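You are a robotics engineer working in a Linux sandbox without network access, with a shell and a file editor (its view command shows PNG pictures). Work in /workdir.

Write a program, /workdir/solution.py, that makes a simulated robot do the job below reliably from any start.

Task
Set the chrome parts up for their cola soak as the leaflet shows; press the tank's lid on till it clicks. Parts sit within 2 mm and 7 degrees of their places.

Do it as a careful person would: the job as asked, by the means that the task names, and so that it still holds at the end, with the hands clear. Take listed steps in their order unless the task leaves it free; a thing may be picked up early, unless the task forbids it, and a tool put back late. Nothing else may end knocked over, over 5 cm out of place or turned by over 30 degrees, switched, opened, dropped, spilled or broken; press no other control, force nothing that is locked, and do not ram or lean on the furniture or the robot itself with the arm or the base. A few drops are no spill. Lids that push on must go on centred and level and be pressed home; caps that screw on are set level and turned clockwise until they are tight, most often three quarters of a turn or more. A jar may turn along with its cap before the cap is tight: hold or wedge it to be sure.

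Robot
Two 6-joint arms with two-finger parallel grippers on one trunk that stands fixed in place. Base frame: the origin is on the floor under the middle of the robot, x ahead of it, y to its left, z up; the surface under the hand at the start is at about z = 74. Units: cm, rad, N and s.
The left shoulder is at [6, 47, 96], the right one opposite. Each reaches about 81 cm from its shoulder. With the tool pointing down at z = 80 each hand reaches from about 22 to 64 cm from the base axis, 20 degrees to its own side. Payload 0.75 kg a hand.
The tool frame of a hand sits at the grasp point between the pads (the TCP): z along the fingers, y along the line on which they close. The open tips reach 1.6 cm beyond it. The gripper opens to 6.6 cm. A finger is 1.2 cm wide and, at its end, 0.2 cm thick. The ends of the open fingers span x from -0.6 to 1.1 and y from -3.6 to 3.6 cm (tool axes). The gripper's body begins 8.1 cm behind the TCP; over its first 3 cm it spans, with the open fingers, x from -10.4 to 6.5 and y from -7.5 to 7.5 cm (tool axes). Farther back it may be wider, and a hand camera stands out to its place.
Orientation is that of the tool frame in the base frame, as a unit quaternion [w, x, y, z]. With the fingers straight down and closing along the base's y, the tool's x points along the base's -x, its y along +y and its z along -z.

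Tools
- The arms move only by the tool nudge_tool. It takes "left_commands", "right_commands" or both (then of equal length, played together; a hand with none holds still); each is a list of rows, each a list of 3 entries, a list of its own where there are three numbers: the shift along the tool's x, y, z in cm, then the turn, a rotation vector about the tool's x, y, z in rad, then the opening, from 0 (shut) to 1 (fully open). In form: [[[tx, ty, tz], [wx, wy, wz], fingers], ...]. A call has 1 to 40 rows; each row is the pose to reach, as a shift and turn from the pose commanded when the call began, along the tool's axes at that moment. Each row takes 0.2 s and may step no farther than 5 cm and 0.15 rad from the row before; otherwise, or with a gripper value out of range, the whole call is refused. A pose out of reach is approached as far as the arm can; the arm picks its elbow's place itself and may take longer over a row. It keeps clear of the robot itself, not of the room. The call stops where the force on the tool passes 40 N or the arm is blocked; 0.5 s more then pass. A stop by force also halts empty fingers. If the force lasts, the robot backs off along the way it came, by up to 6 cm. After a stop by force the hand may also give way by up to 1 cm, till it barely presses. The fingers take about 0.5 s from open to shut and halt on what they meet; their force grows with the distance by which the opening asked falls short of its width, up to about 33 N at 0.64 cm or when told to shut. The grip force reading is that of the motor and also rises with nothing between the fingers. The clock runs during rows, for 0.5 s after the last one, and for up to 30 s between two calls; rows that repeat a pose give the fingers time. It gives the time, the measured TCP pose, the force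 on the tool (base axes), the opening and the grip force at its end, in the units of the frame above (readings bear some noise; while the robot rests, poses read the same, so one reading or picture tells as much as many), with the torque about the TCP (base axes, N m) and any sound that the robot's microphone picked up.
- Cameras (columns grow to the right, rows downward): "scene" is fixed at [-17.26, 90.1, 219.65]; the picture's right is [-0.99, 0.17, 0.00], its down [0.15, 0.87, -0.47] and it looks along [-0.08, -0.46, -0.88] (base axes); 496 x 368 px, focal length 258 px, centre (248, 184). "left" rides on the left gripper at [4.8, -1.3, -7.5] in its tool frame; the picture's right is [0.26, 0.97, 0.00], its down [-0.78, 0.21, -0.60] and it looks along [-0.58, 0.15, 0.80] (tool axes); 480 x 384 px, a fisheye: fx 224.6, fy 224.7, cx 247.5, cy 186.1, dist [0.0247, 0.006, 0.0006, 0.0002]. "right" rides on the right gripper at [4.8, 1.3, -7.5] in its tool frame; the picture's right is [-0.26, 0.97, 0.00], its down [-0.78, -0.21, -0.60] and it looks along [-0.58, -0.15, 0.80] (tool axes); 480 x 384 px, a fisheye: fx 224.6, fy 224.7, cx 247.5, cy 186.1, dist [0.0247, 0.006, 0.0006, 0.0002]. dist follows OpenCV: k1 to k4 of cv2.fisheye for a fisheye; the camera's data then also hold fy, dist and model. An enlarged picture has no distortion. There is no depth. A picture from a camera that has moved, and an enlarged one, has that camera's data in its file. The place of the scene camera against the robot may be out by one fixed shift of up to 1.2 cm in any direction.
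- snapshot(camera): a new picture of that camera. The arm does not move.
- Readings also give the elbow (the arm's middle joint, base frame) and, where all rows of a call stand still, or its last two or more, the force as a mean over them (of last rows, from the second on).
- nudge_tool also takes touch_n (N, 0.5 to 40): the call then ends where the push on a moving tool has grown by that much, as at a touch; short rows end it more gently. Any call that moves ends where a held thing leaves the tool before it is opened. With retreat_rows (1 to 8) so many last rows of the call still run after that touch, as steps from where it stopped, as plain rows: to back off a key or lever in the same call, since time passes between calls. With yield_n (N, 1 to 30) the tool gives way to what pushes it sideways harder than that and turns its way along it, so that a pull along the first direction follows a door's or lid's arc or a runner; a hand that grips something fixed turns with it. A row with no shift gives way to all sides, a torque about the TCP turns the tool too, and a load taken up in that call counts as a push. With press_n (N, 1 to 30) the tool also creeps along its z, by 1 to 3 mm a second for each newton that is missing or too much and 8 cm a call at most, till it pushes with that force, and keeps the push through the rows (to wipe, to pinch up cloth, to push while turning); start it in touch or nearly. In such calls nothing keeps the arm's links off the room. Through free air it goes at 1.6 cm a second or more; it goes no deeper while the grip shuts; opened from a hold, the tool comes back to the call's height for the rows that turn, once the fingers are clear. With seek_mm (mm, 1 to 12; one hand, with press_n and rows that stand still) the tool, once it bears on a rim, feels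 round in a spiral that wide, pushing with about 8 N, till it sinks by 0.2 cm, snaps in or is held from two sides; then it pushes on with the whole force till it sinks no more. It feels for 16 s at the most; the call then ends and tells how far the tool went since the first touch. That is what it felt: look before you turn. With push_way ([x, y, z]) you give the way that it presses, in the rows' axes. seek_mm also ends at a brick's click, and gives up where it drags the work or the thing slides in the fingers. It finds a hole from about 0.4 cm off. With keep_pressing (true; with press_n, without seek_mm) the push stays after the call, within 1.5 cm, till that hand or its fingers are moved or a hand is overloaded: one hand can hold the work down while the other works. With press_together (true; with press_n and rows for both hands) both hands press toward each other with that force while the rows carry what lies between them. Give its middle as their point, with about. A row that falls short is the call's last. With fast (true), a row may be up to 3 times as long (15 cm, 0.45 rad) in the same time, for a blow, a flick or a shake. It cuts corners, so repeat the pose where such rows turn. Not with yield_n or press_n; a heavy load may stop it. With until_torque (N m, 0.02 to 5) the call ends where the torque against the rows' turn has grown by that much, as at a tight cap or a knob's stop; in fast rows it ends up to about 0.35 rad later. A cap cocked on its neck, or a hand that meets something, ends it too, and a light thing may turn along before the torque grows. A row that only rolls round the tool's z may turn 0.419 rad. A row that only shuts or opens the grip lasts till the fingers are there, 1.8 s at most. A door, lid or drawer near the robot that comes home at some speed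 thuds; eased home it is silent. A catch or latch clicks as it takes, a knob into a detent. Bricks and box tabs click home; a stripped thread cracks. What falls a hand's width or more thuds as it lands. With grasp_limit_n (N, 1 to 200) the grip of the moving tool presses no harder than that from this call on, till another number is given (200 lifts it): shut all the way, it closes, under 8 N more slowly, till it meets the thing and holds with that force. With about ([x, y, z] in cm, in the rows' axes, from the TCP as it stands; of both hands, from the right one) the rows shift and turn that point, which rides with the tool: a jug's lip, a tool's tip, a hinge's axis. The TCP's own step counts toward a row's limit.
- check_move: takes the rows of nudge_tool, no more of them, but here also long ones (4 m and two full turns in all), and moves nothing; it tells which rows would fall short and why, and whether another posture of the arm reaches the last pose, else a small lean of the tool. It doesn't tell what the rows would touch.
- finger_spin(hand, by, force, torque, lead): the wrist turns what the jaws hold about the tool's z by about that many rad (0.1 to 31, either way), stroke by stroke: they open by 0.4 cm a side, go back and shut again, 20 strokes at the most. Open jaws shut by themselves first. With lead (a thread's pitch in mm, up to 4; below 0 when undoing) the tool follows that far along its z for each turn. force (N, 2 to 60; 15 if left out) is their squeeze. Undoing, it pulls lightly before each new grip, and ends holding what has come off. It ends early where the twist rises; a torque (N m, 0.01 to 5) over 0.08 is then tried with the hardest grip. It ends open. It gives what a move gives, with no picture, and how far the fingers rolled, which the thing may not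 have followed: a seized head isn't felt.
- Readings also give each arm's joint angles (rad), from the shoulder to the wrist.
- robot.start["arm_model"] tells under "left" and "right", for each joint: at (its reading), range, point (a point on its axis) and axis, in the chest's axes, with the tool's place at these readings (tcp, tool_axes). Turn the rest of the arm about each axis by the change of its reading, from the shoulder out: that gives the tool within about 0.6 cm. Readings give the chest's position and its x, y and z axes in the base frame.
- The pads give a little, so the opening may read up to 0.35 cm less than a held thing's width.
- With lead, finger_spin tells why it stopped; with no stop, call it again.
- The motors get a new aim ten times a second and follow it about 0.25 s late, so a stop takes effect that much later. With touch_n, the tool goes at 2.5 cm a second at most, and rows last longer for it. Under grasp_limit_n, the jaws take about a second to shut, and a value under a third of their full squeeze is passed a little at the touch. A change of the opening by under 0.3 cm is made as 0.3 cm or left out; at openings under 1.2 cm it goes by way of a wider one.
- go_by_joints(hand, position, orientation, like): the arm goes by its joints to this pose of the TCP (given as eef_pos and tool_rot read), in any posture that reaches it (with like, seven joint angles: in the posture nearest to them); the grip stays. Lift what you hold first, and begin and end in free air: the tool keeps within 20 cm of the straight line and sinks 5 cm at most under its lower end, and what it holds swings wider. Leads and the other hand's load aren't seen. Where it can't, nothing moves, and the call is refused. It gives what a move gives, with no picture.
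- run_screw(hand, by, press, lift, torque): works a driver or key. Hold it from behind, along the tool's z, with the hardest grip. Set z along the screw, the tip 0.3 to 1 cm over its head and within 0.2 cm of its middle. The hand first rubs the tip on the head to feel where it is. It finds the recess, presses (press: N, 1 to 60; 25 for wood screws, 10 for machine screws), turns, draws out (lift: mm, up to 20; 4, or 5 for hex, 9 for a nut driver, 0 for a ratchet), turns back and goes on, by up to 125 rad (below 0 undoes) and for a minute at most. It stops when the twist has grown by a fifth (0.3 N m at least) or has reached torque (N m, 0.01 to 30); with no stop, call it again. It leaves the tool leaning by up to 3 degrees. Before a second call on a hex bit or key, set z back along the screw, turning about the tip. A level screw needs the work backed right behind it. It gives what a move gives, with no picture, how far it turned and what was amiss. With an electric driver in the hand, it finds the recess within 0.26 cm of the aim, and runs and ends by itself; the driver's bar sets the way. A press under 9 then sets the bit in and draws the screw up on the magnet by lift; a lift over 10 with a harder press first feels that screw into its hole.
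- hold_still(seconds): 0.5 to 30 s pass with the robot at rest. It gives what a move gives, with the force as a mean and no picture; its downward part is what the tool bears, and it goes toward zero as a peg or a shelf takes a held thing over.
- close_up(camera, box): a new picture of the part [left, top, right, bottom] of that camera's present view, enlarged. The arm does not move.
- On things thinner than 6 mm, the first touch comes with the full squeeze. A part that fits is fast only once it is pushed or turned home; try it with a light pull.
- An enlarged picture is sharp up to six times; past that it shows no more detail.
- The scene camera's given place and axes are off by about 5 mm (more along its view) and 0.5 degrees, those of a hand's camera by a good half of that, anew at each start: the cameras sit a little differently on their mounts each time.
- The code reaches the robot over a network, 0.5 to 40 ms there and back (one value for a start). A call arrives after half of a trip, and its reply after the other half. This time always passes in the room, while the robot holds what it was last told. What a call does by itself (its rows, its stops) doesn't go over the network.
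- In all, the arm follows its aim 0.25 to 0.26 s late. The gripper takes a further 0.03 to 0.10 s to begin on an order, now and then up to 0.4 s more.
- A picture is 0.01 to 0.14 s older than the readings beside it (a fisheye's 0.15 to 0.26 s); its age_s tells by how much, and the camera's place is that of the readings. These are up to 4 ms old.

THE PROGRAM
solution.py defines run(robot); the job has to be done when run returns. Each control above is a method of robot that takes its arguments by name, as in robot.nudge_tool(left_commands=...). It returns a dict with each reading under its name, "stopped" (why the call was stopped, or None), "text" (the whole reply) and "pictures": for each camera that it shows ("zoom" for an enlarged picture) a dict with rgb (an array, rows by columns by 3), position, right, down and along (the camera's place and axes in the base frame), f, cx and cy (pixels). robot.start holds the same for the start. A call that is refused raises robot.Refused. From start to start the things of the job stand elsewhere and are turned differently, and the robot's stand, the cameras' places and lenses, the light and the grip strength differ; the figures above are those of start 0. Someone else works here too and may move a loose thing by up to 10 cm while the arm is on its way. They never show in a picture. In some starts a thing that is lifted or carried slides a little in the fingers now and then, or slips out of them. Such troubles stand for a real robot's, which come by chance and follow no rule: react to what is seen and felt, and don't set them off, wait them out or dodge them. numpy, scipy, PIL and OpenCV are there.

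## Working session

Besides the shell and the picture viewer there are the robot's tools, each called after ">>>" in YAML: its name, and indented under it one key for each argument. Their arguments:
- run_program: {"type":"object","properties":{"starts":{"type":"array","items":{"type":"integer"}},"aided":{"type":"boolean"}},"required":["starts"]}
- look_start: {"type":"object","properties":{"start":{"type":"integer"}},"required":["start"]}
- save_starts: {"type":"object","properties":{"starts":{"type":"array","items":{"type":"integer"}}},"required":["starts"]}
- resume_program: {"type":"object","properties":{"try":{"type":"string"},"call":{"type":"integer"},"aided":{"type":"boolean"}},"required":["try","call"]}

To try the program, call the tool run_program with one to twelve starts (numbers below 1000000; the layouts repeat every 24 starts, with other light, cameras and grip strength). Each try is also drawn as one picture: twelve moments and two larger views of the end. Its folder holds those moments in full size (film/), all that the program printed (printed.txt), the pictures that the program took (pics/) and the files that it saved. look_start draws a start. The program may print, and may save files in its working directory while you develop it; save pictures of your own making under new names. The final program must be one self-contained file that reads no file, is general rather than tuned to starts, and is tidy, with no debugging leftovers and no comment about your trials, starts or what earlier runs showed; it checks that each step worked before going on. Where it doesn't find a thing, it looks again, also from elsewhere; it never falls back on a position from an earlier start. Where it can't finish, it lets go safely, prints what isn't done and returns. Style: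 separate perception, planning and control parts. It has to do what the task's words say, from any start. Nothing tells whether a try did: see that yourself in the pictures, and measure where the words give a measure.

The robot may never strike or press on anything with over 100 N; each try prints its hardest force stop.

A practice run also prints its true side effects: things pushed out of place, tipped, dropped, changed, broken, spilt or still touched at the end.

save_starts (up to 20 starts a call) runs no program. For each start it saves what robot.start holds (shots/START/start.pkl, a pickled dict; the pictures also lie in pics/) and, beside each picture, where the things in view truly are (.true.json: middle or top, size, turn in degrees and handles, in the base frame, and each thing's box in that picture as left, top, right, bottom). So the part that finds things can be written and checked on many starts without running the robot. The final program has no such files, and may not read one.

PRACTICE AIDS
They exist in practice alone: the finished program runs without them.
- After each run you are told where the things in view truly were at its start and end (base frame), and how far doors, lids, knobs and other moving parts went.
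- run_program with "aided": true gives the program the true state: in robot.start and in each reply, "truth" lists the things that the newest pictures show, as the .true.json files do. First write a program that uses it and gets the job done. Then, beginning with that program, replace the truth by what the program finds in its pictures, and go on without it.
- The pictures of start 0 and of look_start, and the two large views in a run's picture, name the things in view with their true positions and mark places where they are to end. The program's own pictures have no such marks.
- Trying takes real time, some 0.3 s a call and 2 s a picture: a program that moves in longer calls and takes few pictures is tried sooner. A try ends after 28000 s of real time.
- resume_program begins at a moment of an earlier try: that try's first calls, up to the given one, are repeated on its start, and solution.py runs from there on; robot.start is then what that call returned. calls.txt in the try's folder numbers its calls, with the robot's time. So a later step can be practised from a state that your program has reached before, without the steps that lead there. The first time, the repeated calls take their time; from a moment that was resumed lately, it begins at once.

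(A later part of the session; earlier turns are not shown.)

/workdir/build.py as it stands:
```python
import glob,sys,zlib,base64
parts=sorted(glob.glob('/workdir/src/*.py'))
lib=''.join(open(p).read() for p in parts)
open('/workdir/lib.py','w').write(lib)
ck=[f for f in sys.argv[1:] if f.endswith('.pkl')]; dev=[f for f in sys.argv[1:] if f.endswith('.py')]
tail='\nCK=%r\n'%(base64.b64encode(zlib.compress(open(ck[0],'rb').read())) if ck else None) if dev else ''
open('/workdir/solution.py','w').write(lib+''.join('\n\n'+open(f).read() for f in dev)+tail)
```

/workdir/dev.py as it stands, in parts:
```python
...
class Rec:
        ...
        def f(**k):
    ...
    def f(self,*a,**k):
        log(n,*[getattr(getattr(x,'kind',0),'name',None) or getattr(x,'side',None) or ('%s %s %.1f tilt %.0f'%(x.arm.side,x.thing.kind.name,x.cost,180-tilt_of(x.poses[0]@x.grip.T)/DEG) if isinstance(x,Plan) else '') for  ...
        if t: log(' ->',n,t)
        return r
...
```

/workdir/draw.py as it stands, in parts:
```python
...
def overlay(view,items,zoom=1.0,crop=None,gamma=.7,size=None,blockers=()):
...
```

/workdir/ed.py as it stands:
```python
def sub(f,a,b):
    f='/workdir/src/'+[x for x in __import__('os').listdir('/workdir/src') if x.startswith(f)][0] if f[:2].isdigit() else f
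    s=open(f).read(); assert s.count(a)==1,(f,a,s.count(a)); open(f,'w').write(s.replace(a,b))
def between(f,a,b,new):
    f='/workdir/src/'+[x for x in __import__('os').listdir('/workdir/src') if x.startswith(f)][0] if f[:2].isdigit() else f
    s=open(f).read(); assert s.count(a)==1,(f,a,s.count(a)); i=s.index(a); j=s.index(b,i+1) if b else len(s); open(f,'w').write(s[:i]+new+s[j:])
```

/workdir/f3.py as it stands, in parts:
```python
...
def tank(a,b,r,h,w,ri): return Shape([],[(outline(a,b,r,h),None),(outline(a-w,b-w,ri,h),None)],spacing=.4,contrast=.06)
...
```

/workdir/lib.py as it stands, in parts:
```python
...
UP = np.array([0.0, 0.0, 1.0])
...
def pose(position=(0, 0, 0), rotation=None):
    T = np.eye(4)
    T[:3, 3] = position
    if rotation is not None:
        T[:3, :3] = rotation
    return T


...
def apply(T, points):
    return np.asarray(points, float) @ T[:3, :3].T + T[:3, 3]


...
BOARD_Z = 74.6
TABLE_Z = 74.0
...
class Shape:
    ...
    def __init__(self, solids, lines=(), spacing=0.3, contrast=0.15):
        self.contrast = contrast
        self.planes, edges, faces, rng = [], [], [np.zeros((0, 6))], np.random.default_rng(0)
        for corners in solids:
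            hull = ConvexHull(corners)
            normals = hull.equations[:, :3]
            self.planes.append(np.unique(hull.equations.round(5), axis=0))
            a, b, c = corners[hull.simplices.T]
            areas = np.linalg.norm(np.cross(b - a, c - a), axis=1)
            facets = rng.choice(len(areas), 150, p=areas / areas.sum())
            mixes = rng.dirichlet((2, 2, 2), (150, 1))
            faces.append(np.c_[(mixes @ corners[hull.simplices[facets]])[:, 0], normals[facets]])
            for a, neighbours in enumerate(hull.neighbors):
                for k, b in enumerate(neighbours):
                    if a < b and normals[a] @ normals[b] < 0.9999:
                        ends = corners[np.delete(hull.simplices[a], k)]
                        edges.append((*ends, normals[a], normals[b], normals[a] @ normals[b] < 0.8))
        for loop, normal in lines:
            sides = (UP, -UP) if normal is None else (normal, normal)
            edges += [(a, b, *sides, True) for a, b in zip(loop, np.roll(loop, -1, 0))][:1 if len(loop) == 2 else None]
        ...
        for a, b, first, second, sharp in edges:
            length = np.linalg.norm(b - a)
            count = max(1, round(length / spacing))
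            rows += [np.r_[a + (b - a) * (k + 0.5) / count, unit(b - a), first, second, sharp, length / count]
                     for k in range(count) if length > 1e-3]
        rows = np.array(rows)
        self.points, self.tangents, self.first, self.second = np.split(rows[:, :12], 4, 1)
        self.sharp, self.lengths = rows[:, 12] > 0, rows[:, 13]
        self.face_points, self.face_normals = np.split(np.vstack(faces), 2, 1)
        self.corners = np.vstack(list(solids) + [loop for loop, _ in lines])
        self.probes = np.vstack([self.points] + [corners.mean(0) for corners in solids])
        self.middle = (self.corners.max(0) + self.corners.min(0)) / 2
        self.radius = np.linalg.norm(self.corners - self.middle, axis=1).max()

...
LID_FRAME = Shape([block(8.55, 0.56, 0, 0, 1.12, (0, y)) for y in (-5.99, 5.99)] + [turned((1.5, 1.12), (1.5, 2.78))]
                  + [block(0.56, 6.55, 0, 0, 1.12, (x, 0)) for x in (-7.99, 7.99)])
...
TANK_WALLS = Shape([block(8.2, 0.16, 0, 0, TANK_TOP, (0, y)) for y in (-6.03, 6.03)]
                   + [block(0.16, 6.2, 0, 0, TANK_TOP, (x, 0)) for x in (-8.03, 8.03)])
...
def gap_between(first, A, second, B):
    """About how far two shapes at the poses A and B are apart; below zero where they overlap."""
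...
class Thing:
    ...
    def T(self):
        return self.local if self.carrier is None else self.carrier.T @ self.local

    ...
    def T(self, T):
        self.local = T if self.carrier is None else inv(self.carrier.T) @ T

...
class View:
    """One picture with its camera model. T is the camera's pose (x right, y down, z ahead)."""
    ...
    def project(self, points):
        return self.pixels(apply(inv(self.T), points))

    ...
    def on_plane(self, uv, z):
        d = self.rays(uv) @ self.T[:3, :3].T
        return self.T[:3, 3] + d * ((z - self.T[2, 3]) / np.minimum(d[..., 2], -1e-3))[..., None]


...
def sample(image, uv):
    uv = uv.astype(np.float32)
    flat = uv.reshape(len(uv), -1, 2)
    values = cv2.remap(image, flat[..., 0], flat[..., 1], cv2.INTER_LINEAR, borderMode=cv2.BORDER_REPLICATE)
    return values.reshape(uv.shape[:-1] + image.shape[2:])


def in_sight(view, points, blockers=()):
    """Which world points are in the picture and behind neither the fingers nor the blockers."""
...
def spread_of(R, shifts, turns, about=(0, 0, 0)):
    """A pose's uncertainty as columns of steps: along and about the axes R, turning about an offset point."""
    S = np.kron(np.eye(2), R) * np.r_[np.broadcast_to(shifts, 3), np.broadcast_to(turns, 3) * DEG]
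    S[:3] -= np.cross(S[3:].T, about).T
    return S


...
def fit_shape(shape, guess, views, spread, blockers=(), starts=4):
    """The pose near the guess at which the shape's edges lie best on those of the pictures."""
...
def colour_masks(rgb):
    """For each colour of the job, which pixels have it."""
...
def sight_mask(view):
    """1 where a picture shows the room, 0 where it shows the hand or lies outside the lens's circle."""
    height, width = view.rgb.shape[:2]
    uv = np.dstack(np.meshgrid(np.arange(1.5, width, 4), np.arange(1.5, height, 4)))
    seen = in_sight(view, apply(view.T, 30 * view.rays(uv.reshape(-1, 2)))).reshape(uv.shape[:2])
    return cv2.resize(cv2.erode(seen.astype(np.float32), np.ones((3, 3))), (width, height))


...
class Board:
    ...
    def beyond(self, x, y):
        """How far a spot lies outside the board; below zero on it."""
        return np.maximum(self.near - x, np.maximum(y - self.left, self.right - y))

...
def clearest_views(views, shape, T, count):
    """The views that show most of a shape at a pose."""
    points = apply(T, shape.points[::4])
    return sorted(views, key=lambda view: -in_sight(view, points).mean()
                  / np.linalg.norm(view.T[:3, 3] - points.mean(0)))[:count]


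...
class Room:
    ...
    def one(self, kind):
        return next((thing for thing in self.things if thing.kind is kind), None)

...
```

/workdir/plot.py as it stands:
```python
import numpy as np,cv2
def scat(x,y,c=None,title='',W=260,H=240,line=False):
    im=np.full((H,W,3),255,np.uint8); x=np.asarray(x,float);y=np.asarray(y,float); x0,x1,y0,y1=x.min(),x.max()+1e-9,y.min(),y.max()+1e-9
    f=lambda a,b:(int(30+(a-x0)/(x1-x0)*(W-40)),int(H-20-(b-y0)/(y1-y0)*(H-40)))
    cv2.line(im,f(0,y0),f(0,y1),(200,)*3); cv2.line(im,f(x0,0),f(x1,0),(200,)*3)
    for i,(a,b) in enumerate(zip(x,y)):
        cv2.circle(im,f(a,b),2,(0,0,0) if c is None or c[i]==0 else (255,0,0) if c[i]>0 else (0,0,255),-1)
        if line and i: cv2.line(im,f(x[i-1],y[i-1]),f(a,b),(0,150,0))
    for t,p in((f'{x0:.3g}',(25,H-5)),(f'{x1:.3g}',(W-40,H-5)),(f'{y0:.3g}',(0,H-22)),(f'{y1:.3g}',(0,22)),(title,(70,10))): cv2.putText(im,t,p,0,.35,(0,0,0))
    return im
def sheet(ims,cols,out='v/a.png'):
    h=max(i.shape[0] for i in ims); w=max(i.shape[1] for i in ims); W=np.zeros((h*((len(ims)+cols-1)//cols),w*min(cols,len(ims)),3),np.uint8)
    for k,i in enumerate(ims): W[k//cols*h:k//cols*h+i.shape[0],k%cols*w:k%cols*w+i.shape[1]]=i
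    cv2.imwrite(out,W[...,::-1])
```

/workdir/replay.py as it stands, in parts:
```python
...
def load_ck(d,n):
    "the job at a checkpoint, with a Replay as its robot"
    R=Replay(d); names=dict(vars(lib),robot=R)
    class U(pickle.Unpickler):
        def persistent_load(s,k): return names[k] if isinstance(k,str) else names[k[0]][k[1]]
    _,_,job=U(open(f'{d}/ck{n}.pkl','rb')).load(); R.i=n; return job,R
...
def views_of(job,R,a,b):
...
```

View /workdir/v/c.jpg

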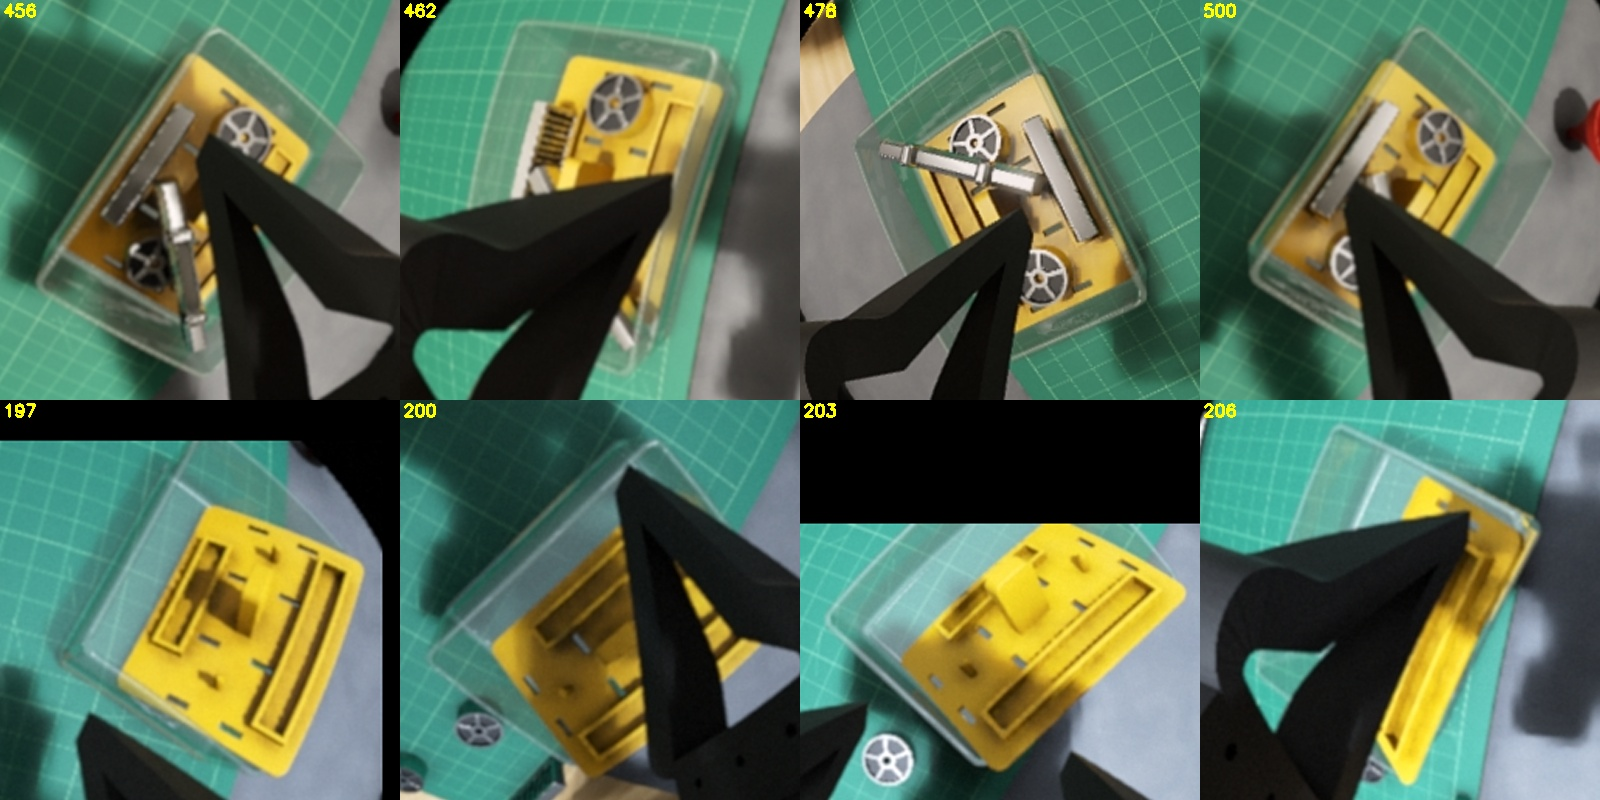

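```bash
cd /workdir && cp -r src src_bak7 && python3 - <<'E'
from ed import *
sub('20',"""            faces.append(np.c_[(mixes @ corners[hull.simplices[facets]])[:, 0], normals[facets]])""",
"""            faces.append(np.c_[(mixes @ corners[hull.simplices[facets]])[:, 0], normals[facets], [hull.area] * 150])""")
sub('20',"[np.zeros((0, 6))]","[np.zeros((0, 7))]")
sub('20',"self.face_points, self.face_normals = np.split(np.vstack(faces), 2, 1)","self.face_points, self.face_normals, self.face_areas = np.split(np.vstack(faces), [3, 6], 1)")
E
cat > src/47_fallen.py <<'E'


# ======================================================================================
# Perception: a thing that has fallen onto others and lies any way round
# ======================================================================================

def colour_evidence(view, board, things, kind):
    """For each pixel: 1 where it has the kind's colour, below 0 where not, and 0 where something else may give it."""
    height, width = view.rgb.shape[:2]
    shows = colour_masks(view.rgb)[kind.colour]
    telling = (sight_mask(view) > 0.9).astype(np.uint8)
    for thing in things:
        points = apply(thing.T, thing.kind.body.points)
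        if thing.kind.colour == kind.colour and in_sight(view, points).any():
            cv2.fillConvexPoly(telling, cv2.convexHull(np.round(view.project(points)).astype(np.int32)), 0)
    x, y, _ = np.moveaxis(view.on_plane(np.dstack(np.meshgrid(np.arange(width), np.arange(height))), BOARD_Z), 2, 0)
    on_board = (board.beyond(x, y) < -0.4) & (x < board.near + 32)
    telling &= on_board | ~shows | (kind.colour in ('yellow', 'red'))
    return (np.where(shows, 1, -0.25) * telling * np.pad(np.ones((height - 2, width - 2)), 1)).astype(np.float32)


class Silhouettes:
    """Tells how well points lie within the unexplained patches of a kind's colour, in several views at once."""

    def __init__(self, views, board, things, kind):
        self.views, self.kind = views, kind
        self.maps = [colour_evidence(view, board, things, kind) for view in views]
        shape = LID_FRAME if kind is lid_kind else kind.body
        chances = shape.face_areas[:, 0] / shape.face_areas.sum()
        self.points = np.random.default_rng(0).choice(shape.face_points, 120, False, chances) - kind.body.middle

    def blurred(self, blur):
        return [cv2.GaussianBlur(image, (0, 0), blur * view.f[0] / (view.T[2, 3] - BOARD_Z))
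                for view, image in zip(self.views, self.maps)]

    def score(self, turns, middles, maps):
        points = self.points @ turns.as_matrix().transpose(0, 2, 1) + middles[:, None]
        share = np.mean([sample(image, view.project(points)).mean(1) for view, image in zip(self.views, maps)], 0)
        overturned = (turns.apply(UP)[:, 2] < 0) & (len(self.kind.rests) == 1)
        return share - 0.2 * np.maximum(TABLE_Z - points[..., 2].min(1), 0) - overturned

    def poses(self, centre, reach, count):
        """The best poses that a random search finds round a centre."""
        rng, radius = np.random.default_rng(0), self.kind.body.radius
        turns, middles = Rotation.random(8000, rng), centre + reach * rng.uniform(-1, 1, (8000, 3))
        for size, keep in ((1.2, 400), (0.8, 300), (0.5, 200), (0.3, 2 * count), (0.15, count)):
            maps = self.blurred(0.6 * size)
            scores = self.score(turns, middles, maps)
            best = np.argsort(-scores)[:keep]
            turns, middles, scores = turns[best], middles[best], scores[best]
            for _ in range(15):
                steps = rng.normal(size=(keep, 6)) * size * rng.uniform(0.2, 1, (keep, 1))
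                tried = Rotation.from_rotvec(steps[:, 3:] / radius) * turns, middles + 0.7 * steps[:, :3]
                gains = self.score(*tried, maps) - scores
                turns[gains > 0], middles[gains > 0] = tried[0][gains > 0], tried[1][gains > 0]
                scores += np.maximum(gains, 0)
        return [pose(middle, R) @ pose(-self.kind.body.middle) for middle, R in zip(middles, turns.as_matrix())]
E
python3 build.py; cat draw.py; sed -n 1,400p runs/036_start44/log.txt | awk '$1=="[443]",0' | grep -v anchor | head -40 | cut -c1-150;  grep -n "snapshot\|close_up" runs/036_start44/calls.txt | awk -F: '$1>440 && $1<600' | cut -c1-60 | tr '\n' ';'
```

```text
from lib import *
from plot import sheet
np.set_printoptions(precision=2,suppress=True,linewidth=200)
def overlay(view,items,zoom=1.0,crop=None,gamma=.7,size=None,blockers=()):
    "items: (shape,T,colour); crop: (world point, half cm)"
    h,w=view.rgb.shape[:2]; x0=y0=0; W,H=int(w*zoom),int(h*zoom)
    if crop is not None:
        c=view.project(np.array(crop[0],float)); half=crop[1]*view.f[0]/np.linalg.norm(view.T[:3,3]-crop[0]); x0,y0=c-half; W=H=size or 320; zoom=W/(2*half)
    M=np.array([[zoom,0,-x0*zoom],[0,zoom,-y0*zoom]]); im=cv2.warpAffine(view.rgb,M,(W,H),flags=cv2.INTER_CUBIC); im=np.ascontiguousarray((255*(im/255.)**gamma).astype(np.uint8))
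    for sh,T,col in items:
        i=sh.visible(apply(np.linalg.inv(T),view.T[:3,3])); i=i[in_sight(view,apply(T,sh.points[i]),blockers)]
        for p,t,l in zip(sh.points[i],sh.tangents[i],sh.lengths[i]):
            a,b=((view.project(apply(T,[p-t*l*.2,p+t*l*.2]))-[x0,y0])*zoom*16).astype(int); cv2.line(im,tuple(map(int,a)),tuple(map(int,b)),col,1,cv2.LINE_AA,4)
    return im
def label(im,t): cv2.putText(im,t,(2,12),0,.42,(0,0,0),3); cv2.putText(im,t,(2,12),0,.42,(255,255,0),1); return im
[443] CHECKPOINT
[443] take_stock
[532] check_load
[543] fit tank q0.60 seen 193 (0.1 -0.5 -0.2 mm; -0.3 0.4 -0.3 deg)
[543] fit rack q0.39 seen 272 (0.7 0.6 -0.5 mm; 0.8 -0.0 0.2 deg)
[543] fit rim q0.58 seen 44 (-0.3 -0.0 -0.1 mm; 0.1 -0.7 -0.0 deg)
[543] fit rim q0.59 seen 44 (-0.0 0.0 -0.1 mm; 0.3 -1.7 -0.0 deg)
[543] fit rim q0.31 seen 47 (0.0 -0.1 0.1 mm; -0.1 0.2 0.0 deg)
[543] fit rim q0.32 seen 47 (-0.2 -0.3 0.4 mm; -0.8 0.9 0.0 deg)
[543] fit grille q0.48 seen 69 (4.3 -0.7 0.9 mm; 0.0 0.6 0.0 deg)
[543] fit grille q0.49 seen 70 (4.2 -0.8 1.5 mm; -0.3 0.2 -0.2 deg)
[543] fit bumper q0.20 seen 69 (-1.0 0.6 -0.3 mm; 0.3 -0.2 -0.1 deg)
[543] fit bumper q0.21 seen 68 (-0.9 -1.4 -2.0 mm; 0.8 -0.2 0.0 deg)
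[588] STOCK ack(46.1 2.6 77.4 -94/0) lid(60.4 -27.4 76.0 90/0) nel(32.9 -12.1 76.5 0/0) ank(45.9 2.9 77.7 -94/0) and(45.9 -25.3 75.6 -1/0) rim(45.8 -2
[588] STATE ack(0.26 0.25 0.51 -0/0) rim(4.71 -0.03 0.39 -165/1) rim(-4.69 0.00 0.41 0/0) lle(0.04 4.03 0.49 0/1)
[588] CHECKPOINT
[588] check_load
[599] fit tank q0.55 seen 194 (-0.2 -0.1 0.1 mm; -0.1 0.2 -0.0 deg)
[599] fit rack q0.39 seen 341 (0.2 0.1 0.0 mm; 0.1 -0.2 0.0 deg)
[599] fit rim q0.58 seen 44 (-0.4 0.0 0.0 mm; 0.0 -0.7 -0.0 deg)
[599] fit rim q0.59 seen 44 (-0.1 0.1 0.0 mm; 0.2 -1.7 -0.0 deg)
[599] fit rim q0.32 seen 47 (-0.0 -0.1 0.1 mm; -0.3 0.2 0.0 deg)
[599] fit rim q0.33 seen 47 (-0.2 -0.3 0.3 mm; -1.1 0.7 0.0 deg)
[599] fit grille q0.48 seen 69 (4.2 -0.6 1.0 mm; 0.0 0.6 0.1 deg)
[599] fit grille q0.48 seen 70 (3.3 -1.8 2.8 mm; 0.3 0.2 0.2 deg)
[599] height rim 0.02 (-0.4 0.0 0.0 mm; 0.0 -0.7 -0.0 deg)
[599] height rim 0.02 (-0.0 -0.1 0.1 mm; -0.3 0.2 0.0 deg)
[599] height grille 0.10 (4.2 -0.6 1.0 mm; 0.0 0.6 0.1 deg)
[599] STATE ack(0.26 0.27 0.52 0/1) rim(4.70 -0.04 0.40 -165/1) rim(-4.69 -0.00 0.41 0/0) lle(0.03 4.02 0.50 0/1)
[599] CHECKPOINT
[599] TROUBLE Trouble('the bumper is not to be seen')
[599] CHECKPOINT
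[599] take_stock
[688] check_load
[699] fit tank q0.55 seen 193 (0.3 0.2 -0.1 mm; -0.3 0.5 -0.0 deg)
[699] fit rack q0.38 seen 290 (0.0 -0.1 0.1 mm; -0.1 0.1 -0.0 deg)
[699] fit rim q0.57 seen 44 (-0.4 0.0 -0.0 mm; 0.0 -0.7 -0.0 deg)
[699] fit rim q0.58 seen 44 (-0.1 0.1 -0.0 mm; 0.2 -1.8 -0.0 deg)
[699] fit rim q0.32 seen 47 (-0.0 -0.1 0.0 mm; -0.3 0.1 0.0 deg)
[699] fit rim q0.33 seen 47 (-0.2 -0.4 0.2 mm; -1.2 0.6 0.0 deg)
447:447 569.5 s snapshot;450:450 574.5 s snapshot;453:453 578.1 s snapshot;456:456 581.5 s snapshot;459:459 585.3 s snapshot;462:462 588.3 s snapshot;465:465 591.7 s snapshot;469:469 602.0 s snapshot;472:472 607.0 s snapshot;475:475 610.0 s snapshot;478:478 613.8 s snapshot;481:481 617.6 s snapshot;484:484 620.6 s snapshot;487:487 624.1 s snapshot;491:491 653.7 s snapshot;494:494 659.5 s snapshot;497:497 662.5 s snapshot;500:500 665.9 s snapshot;503:503 669.5 s snapshot;506:506 672.8 s snapshot;509:509 676.2 s snapshot;513:513 686.7 s snapshot;516:516 691.7 s snapshot;519:519 694.7 s snapshot;522:522 698.5 s snapshot;525:525 702.1 s snapshot;528:528 705.1 s snapshot;531:531 708.3 s snapshot;536:536 731.8 s snapshot;537:537 731.9 s close_up;542:542 744.8 s snapshot;543:543 744.8 s close_up;547:547 760.3 s snapshot;550:550 764.7 s snapshot;553:553 767.7 s snapshot;556:556 771.3 s snapshot;559:559 774.9 s snapshot;562:562 778.1 s snapshot;565:565 781.5 s snapshot;569:569 791.0 s snapshot;572:572 795.4 s snapshot;575:575 798.4 s snapshot;578:578 802.2 s snapshot;581:581 805.9 s snapshot;584:584 809.1 s snapshot;587:587 812.5 s snapshot;592:592 837.0 s snapshot;593:593 837.0 s close_up;598:598 849.9 s snapshot;599:599 850.0 s close_up;
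```

```bash
cd /workdir && cat >> src/47_fallen.py <<'E'


def fallen_fits(views, board, things, kind, centre):
    """Fitted poses of a thing that lies somewhere round a centre, clear of the other things; the best first."""
    silhouettes, body, fits = Silhouettes(views, board, things, kind), kind.body, []
    maps = silhouettes.blurred(0.1)
    for T in silhouettes.poses(centre, np.array([9, 9, 4]), 40):
        spread = spread_of(T[:3, :3], 0.3, np.clip(25 / np.ptp(body.corners, axis=0)[[1, 0, 0]], 3, 15), T[:3, :3] @ body.middle)
        fit = fit_shape(kind.shape, T, views, spread, blockers_among(things), 2)
        share = silhouettes.score(Rotation.from_matrix([fit.T[:3, :3]]), apply(fit.T, [body.middle]), maps)[0]
        overlap = -min([gap_between(body, fit.T, thing.kind.body, thing.T) for thing in things] + [0])
        fit.raw = (fit.quality, share, overlap)
        fit.quality *= max(share, 0) * np.exp(-(overlap / 0.4) ** 2)
        fits.append(fit)
    return sorted(fits, key=lambda fit: -fit.quality)


def blockers_among(things):
    return [(LID_FRAME if thing.kind is lid_kind else thing.kind.body, thing.T, 0.1)
            for thing in things if thing.kind is not tank_kind]
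E
python3 build.py; cat > q40.py <<'E'
from replay import *
import sys
def go(d,n,m,kind,calls=None):
    job,R=load_ck(d,n); room=job.room; tank=room.one(tank_kind)
    vs=[(i,v) for i,a,v in views_of(job,R,n,m)]
    views=[v for i,v in vs if i in calls] if calls else clearest_views([v for i,v in vs],TANK_WALLS,tank.T,4)
    t=time.time(); fits=fallen_fits(views,room.board,room.things,kind,tank.middle); print('time',time.time()-t)
    for f in fits[:8]: print('%.3f'%f.quality,np.round(f.raw,2),apply(f.T,kind.body.middle),f.T[:3,0],f.T[:3,2])
    S=Silhouettes(views,room.board,room.things,kind)
    ims=[overlay(v,[(kind.shape,fits[0].T,(255,0,255))],crop=(tank.middle,11),size=390) for v in views]
    for v,mp in zip(views,S.maps):
        v2=View(dict(rgb=np.dstack([((mp+.25)*200).astype(np.uint8)]*3),f=1,cx=0,cy=0),v.T); v2.f,v2.centre,v2.dist=v.f,v.centre,v.dist
        ims.append(overlay(v2,[],crop=(tank.middle,11),size=390))
    return np.vstack([np.hstack(ims[:4]),np.hstack(ims[4:])])
a=go('runs/036_start44',443,532,bumper_kind); b=go('runs/036_start45',187,280,rack_kind)
cv2.imwrite('v/a.jpg',np.vstack([a,b])[...,::-1])
E
python3 q40.py
```

```text
time 3.2275781631469727
0.079 [0.22 0.42 0.15] [44.21  7.46 79.47] [-0.63  0.54 -0.56] [-0.36  0.44  0.83]
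0.040 [0.19 0.44 0.34] [44.37  7.02 79.57] [-0.43  0.46 -0.78] [ 0.51 -0.59 -0.63]
0.040 [0.24 0.41 0.38] [44.91  6.88 79.66] [-0.63  0.53 -0.57] [-0.35  0.47  0.81]
0.030 [0.35 0.39 0.5 ] [45.04  6.42 77.39] [ 0.7  -0.71  0.05] [ 0.   -0.06 -1.  ]
0.021 [0.32 0.41 0.54] [45.87  5.62 77.46] [-0.7   0.71  0.01] [-0.02 -0.01 -1.  ]
0.018 [0.33 0.42 0.58] [45.75  5.74 77.36] [-0.7   0.7   0.15] [-0.12  0.09 -0.99]
0.017 [0.32 0.38 0.56] [45.4   6.09 78.51] [-0.7   0.71 -0.02] [-0.02  0.    1.  ]
0.017 [0.18 0.37 0.47] [43.72  7.84 78.38] [ 0.57 -0.52  0.63] [-0.24 -0.84 -0.48]
time 12.009281635284424
0.323 [0.45 0.74 0.09] [44.26  7.38 80.16] [-0.26 -0.97  0.  ] [ 0.56 -0.15  0.81]
0.229 [0.4  0.74 0.2 ] [44.21  7.37 80.08] [-0.27 -0.96 -0.01] [ 0.56 -0.17  0.81]
0.115 [0.18 0.74 0.15] [45.55  8.24 80.33] [0.27 0.96 0.04] [ 0.73 -0.23  0.65]
0.110 [0.17 0.76 0.16] [43.73  6.5  79.09] [0.26 0.97 0.  ] [ 0.49 -0.14  0.86]
0.107 [0.2  0.73 0.22] [43.6   7.33 79.12] [0.34 0.93 0.15] [ 0.5  -0.31  0.81]
0.105 [0.17 0.73 0.15] [43.19  7.88 79.09] [-0.27 -0.96  0.04] [ 0.23 -0.02  0.97]
0.105 [0.17 0.75 0.19] [43.92  6.01 79.76] [0.33 0.94 0.08] [ 0.61 -0.28  0.74]
0.097 [0.15 0.73 0.16] [43.3   7.15 79.69] [0.38 0.9  0.21] [ 0.17 -0.29  0.94]
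```

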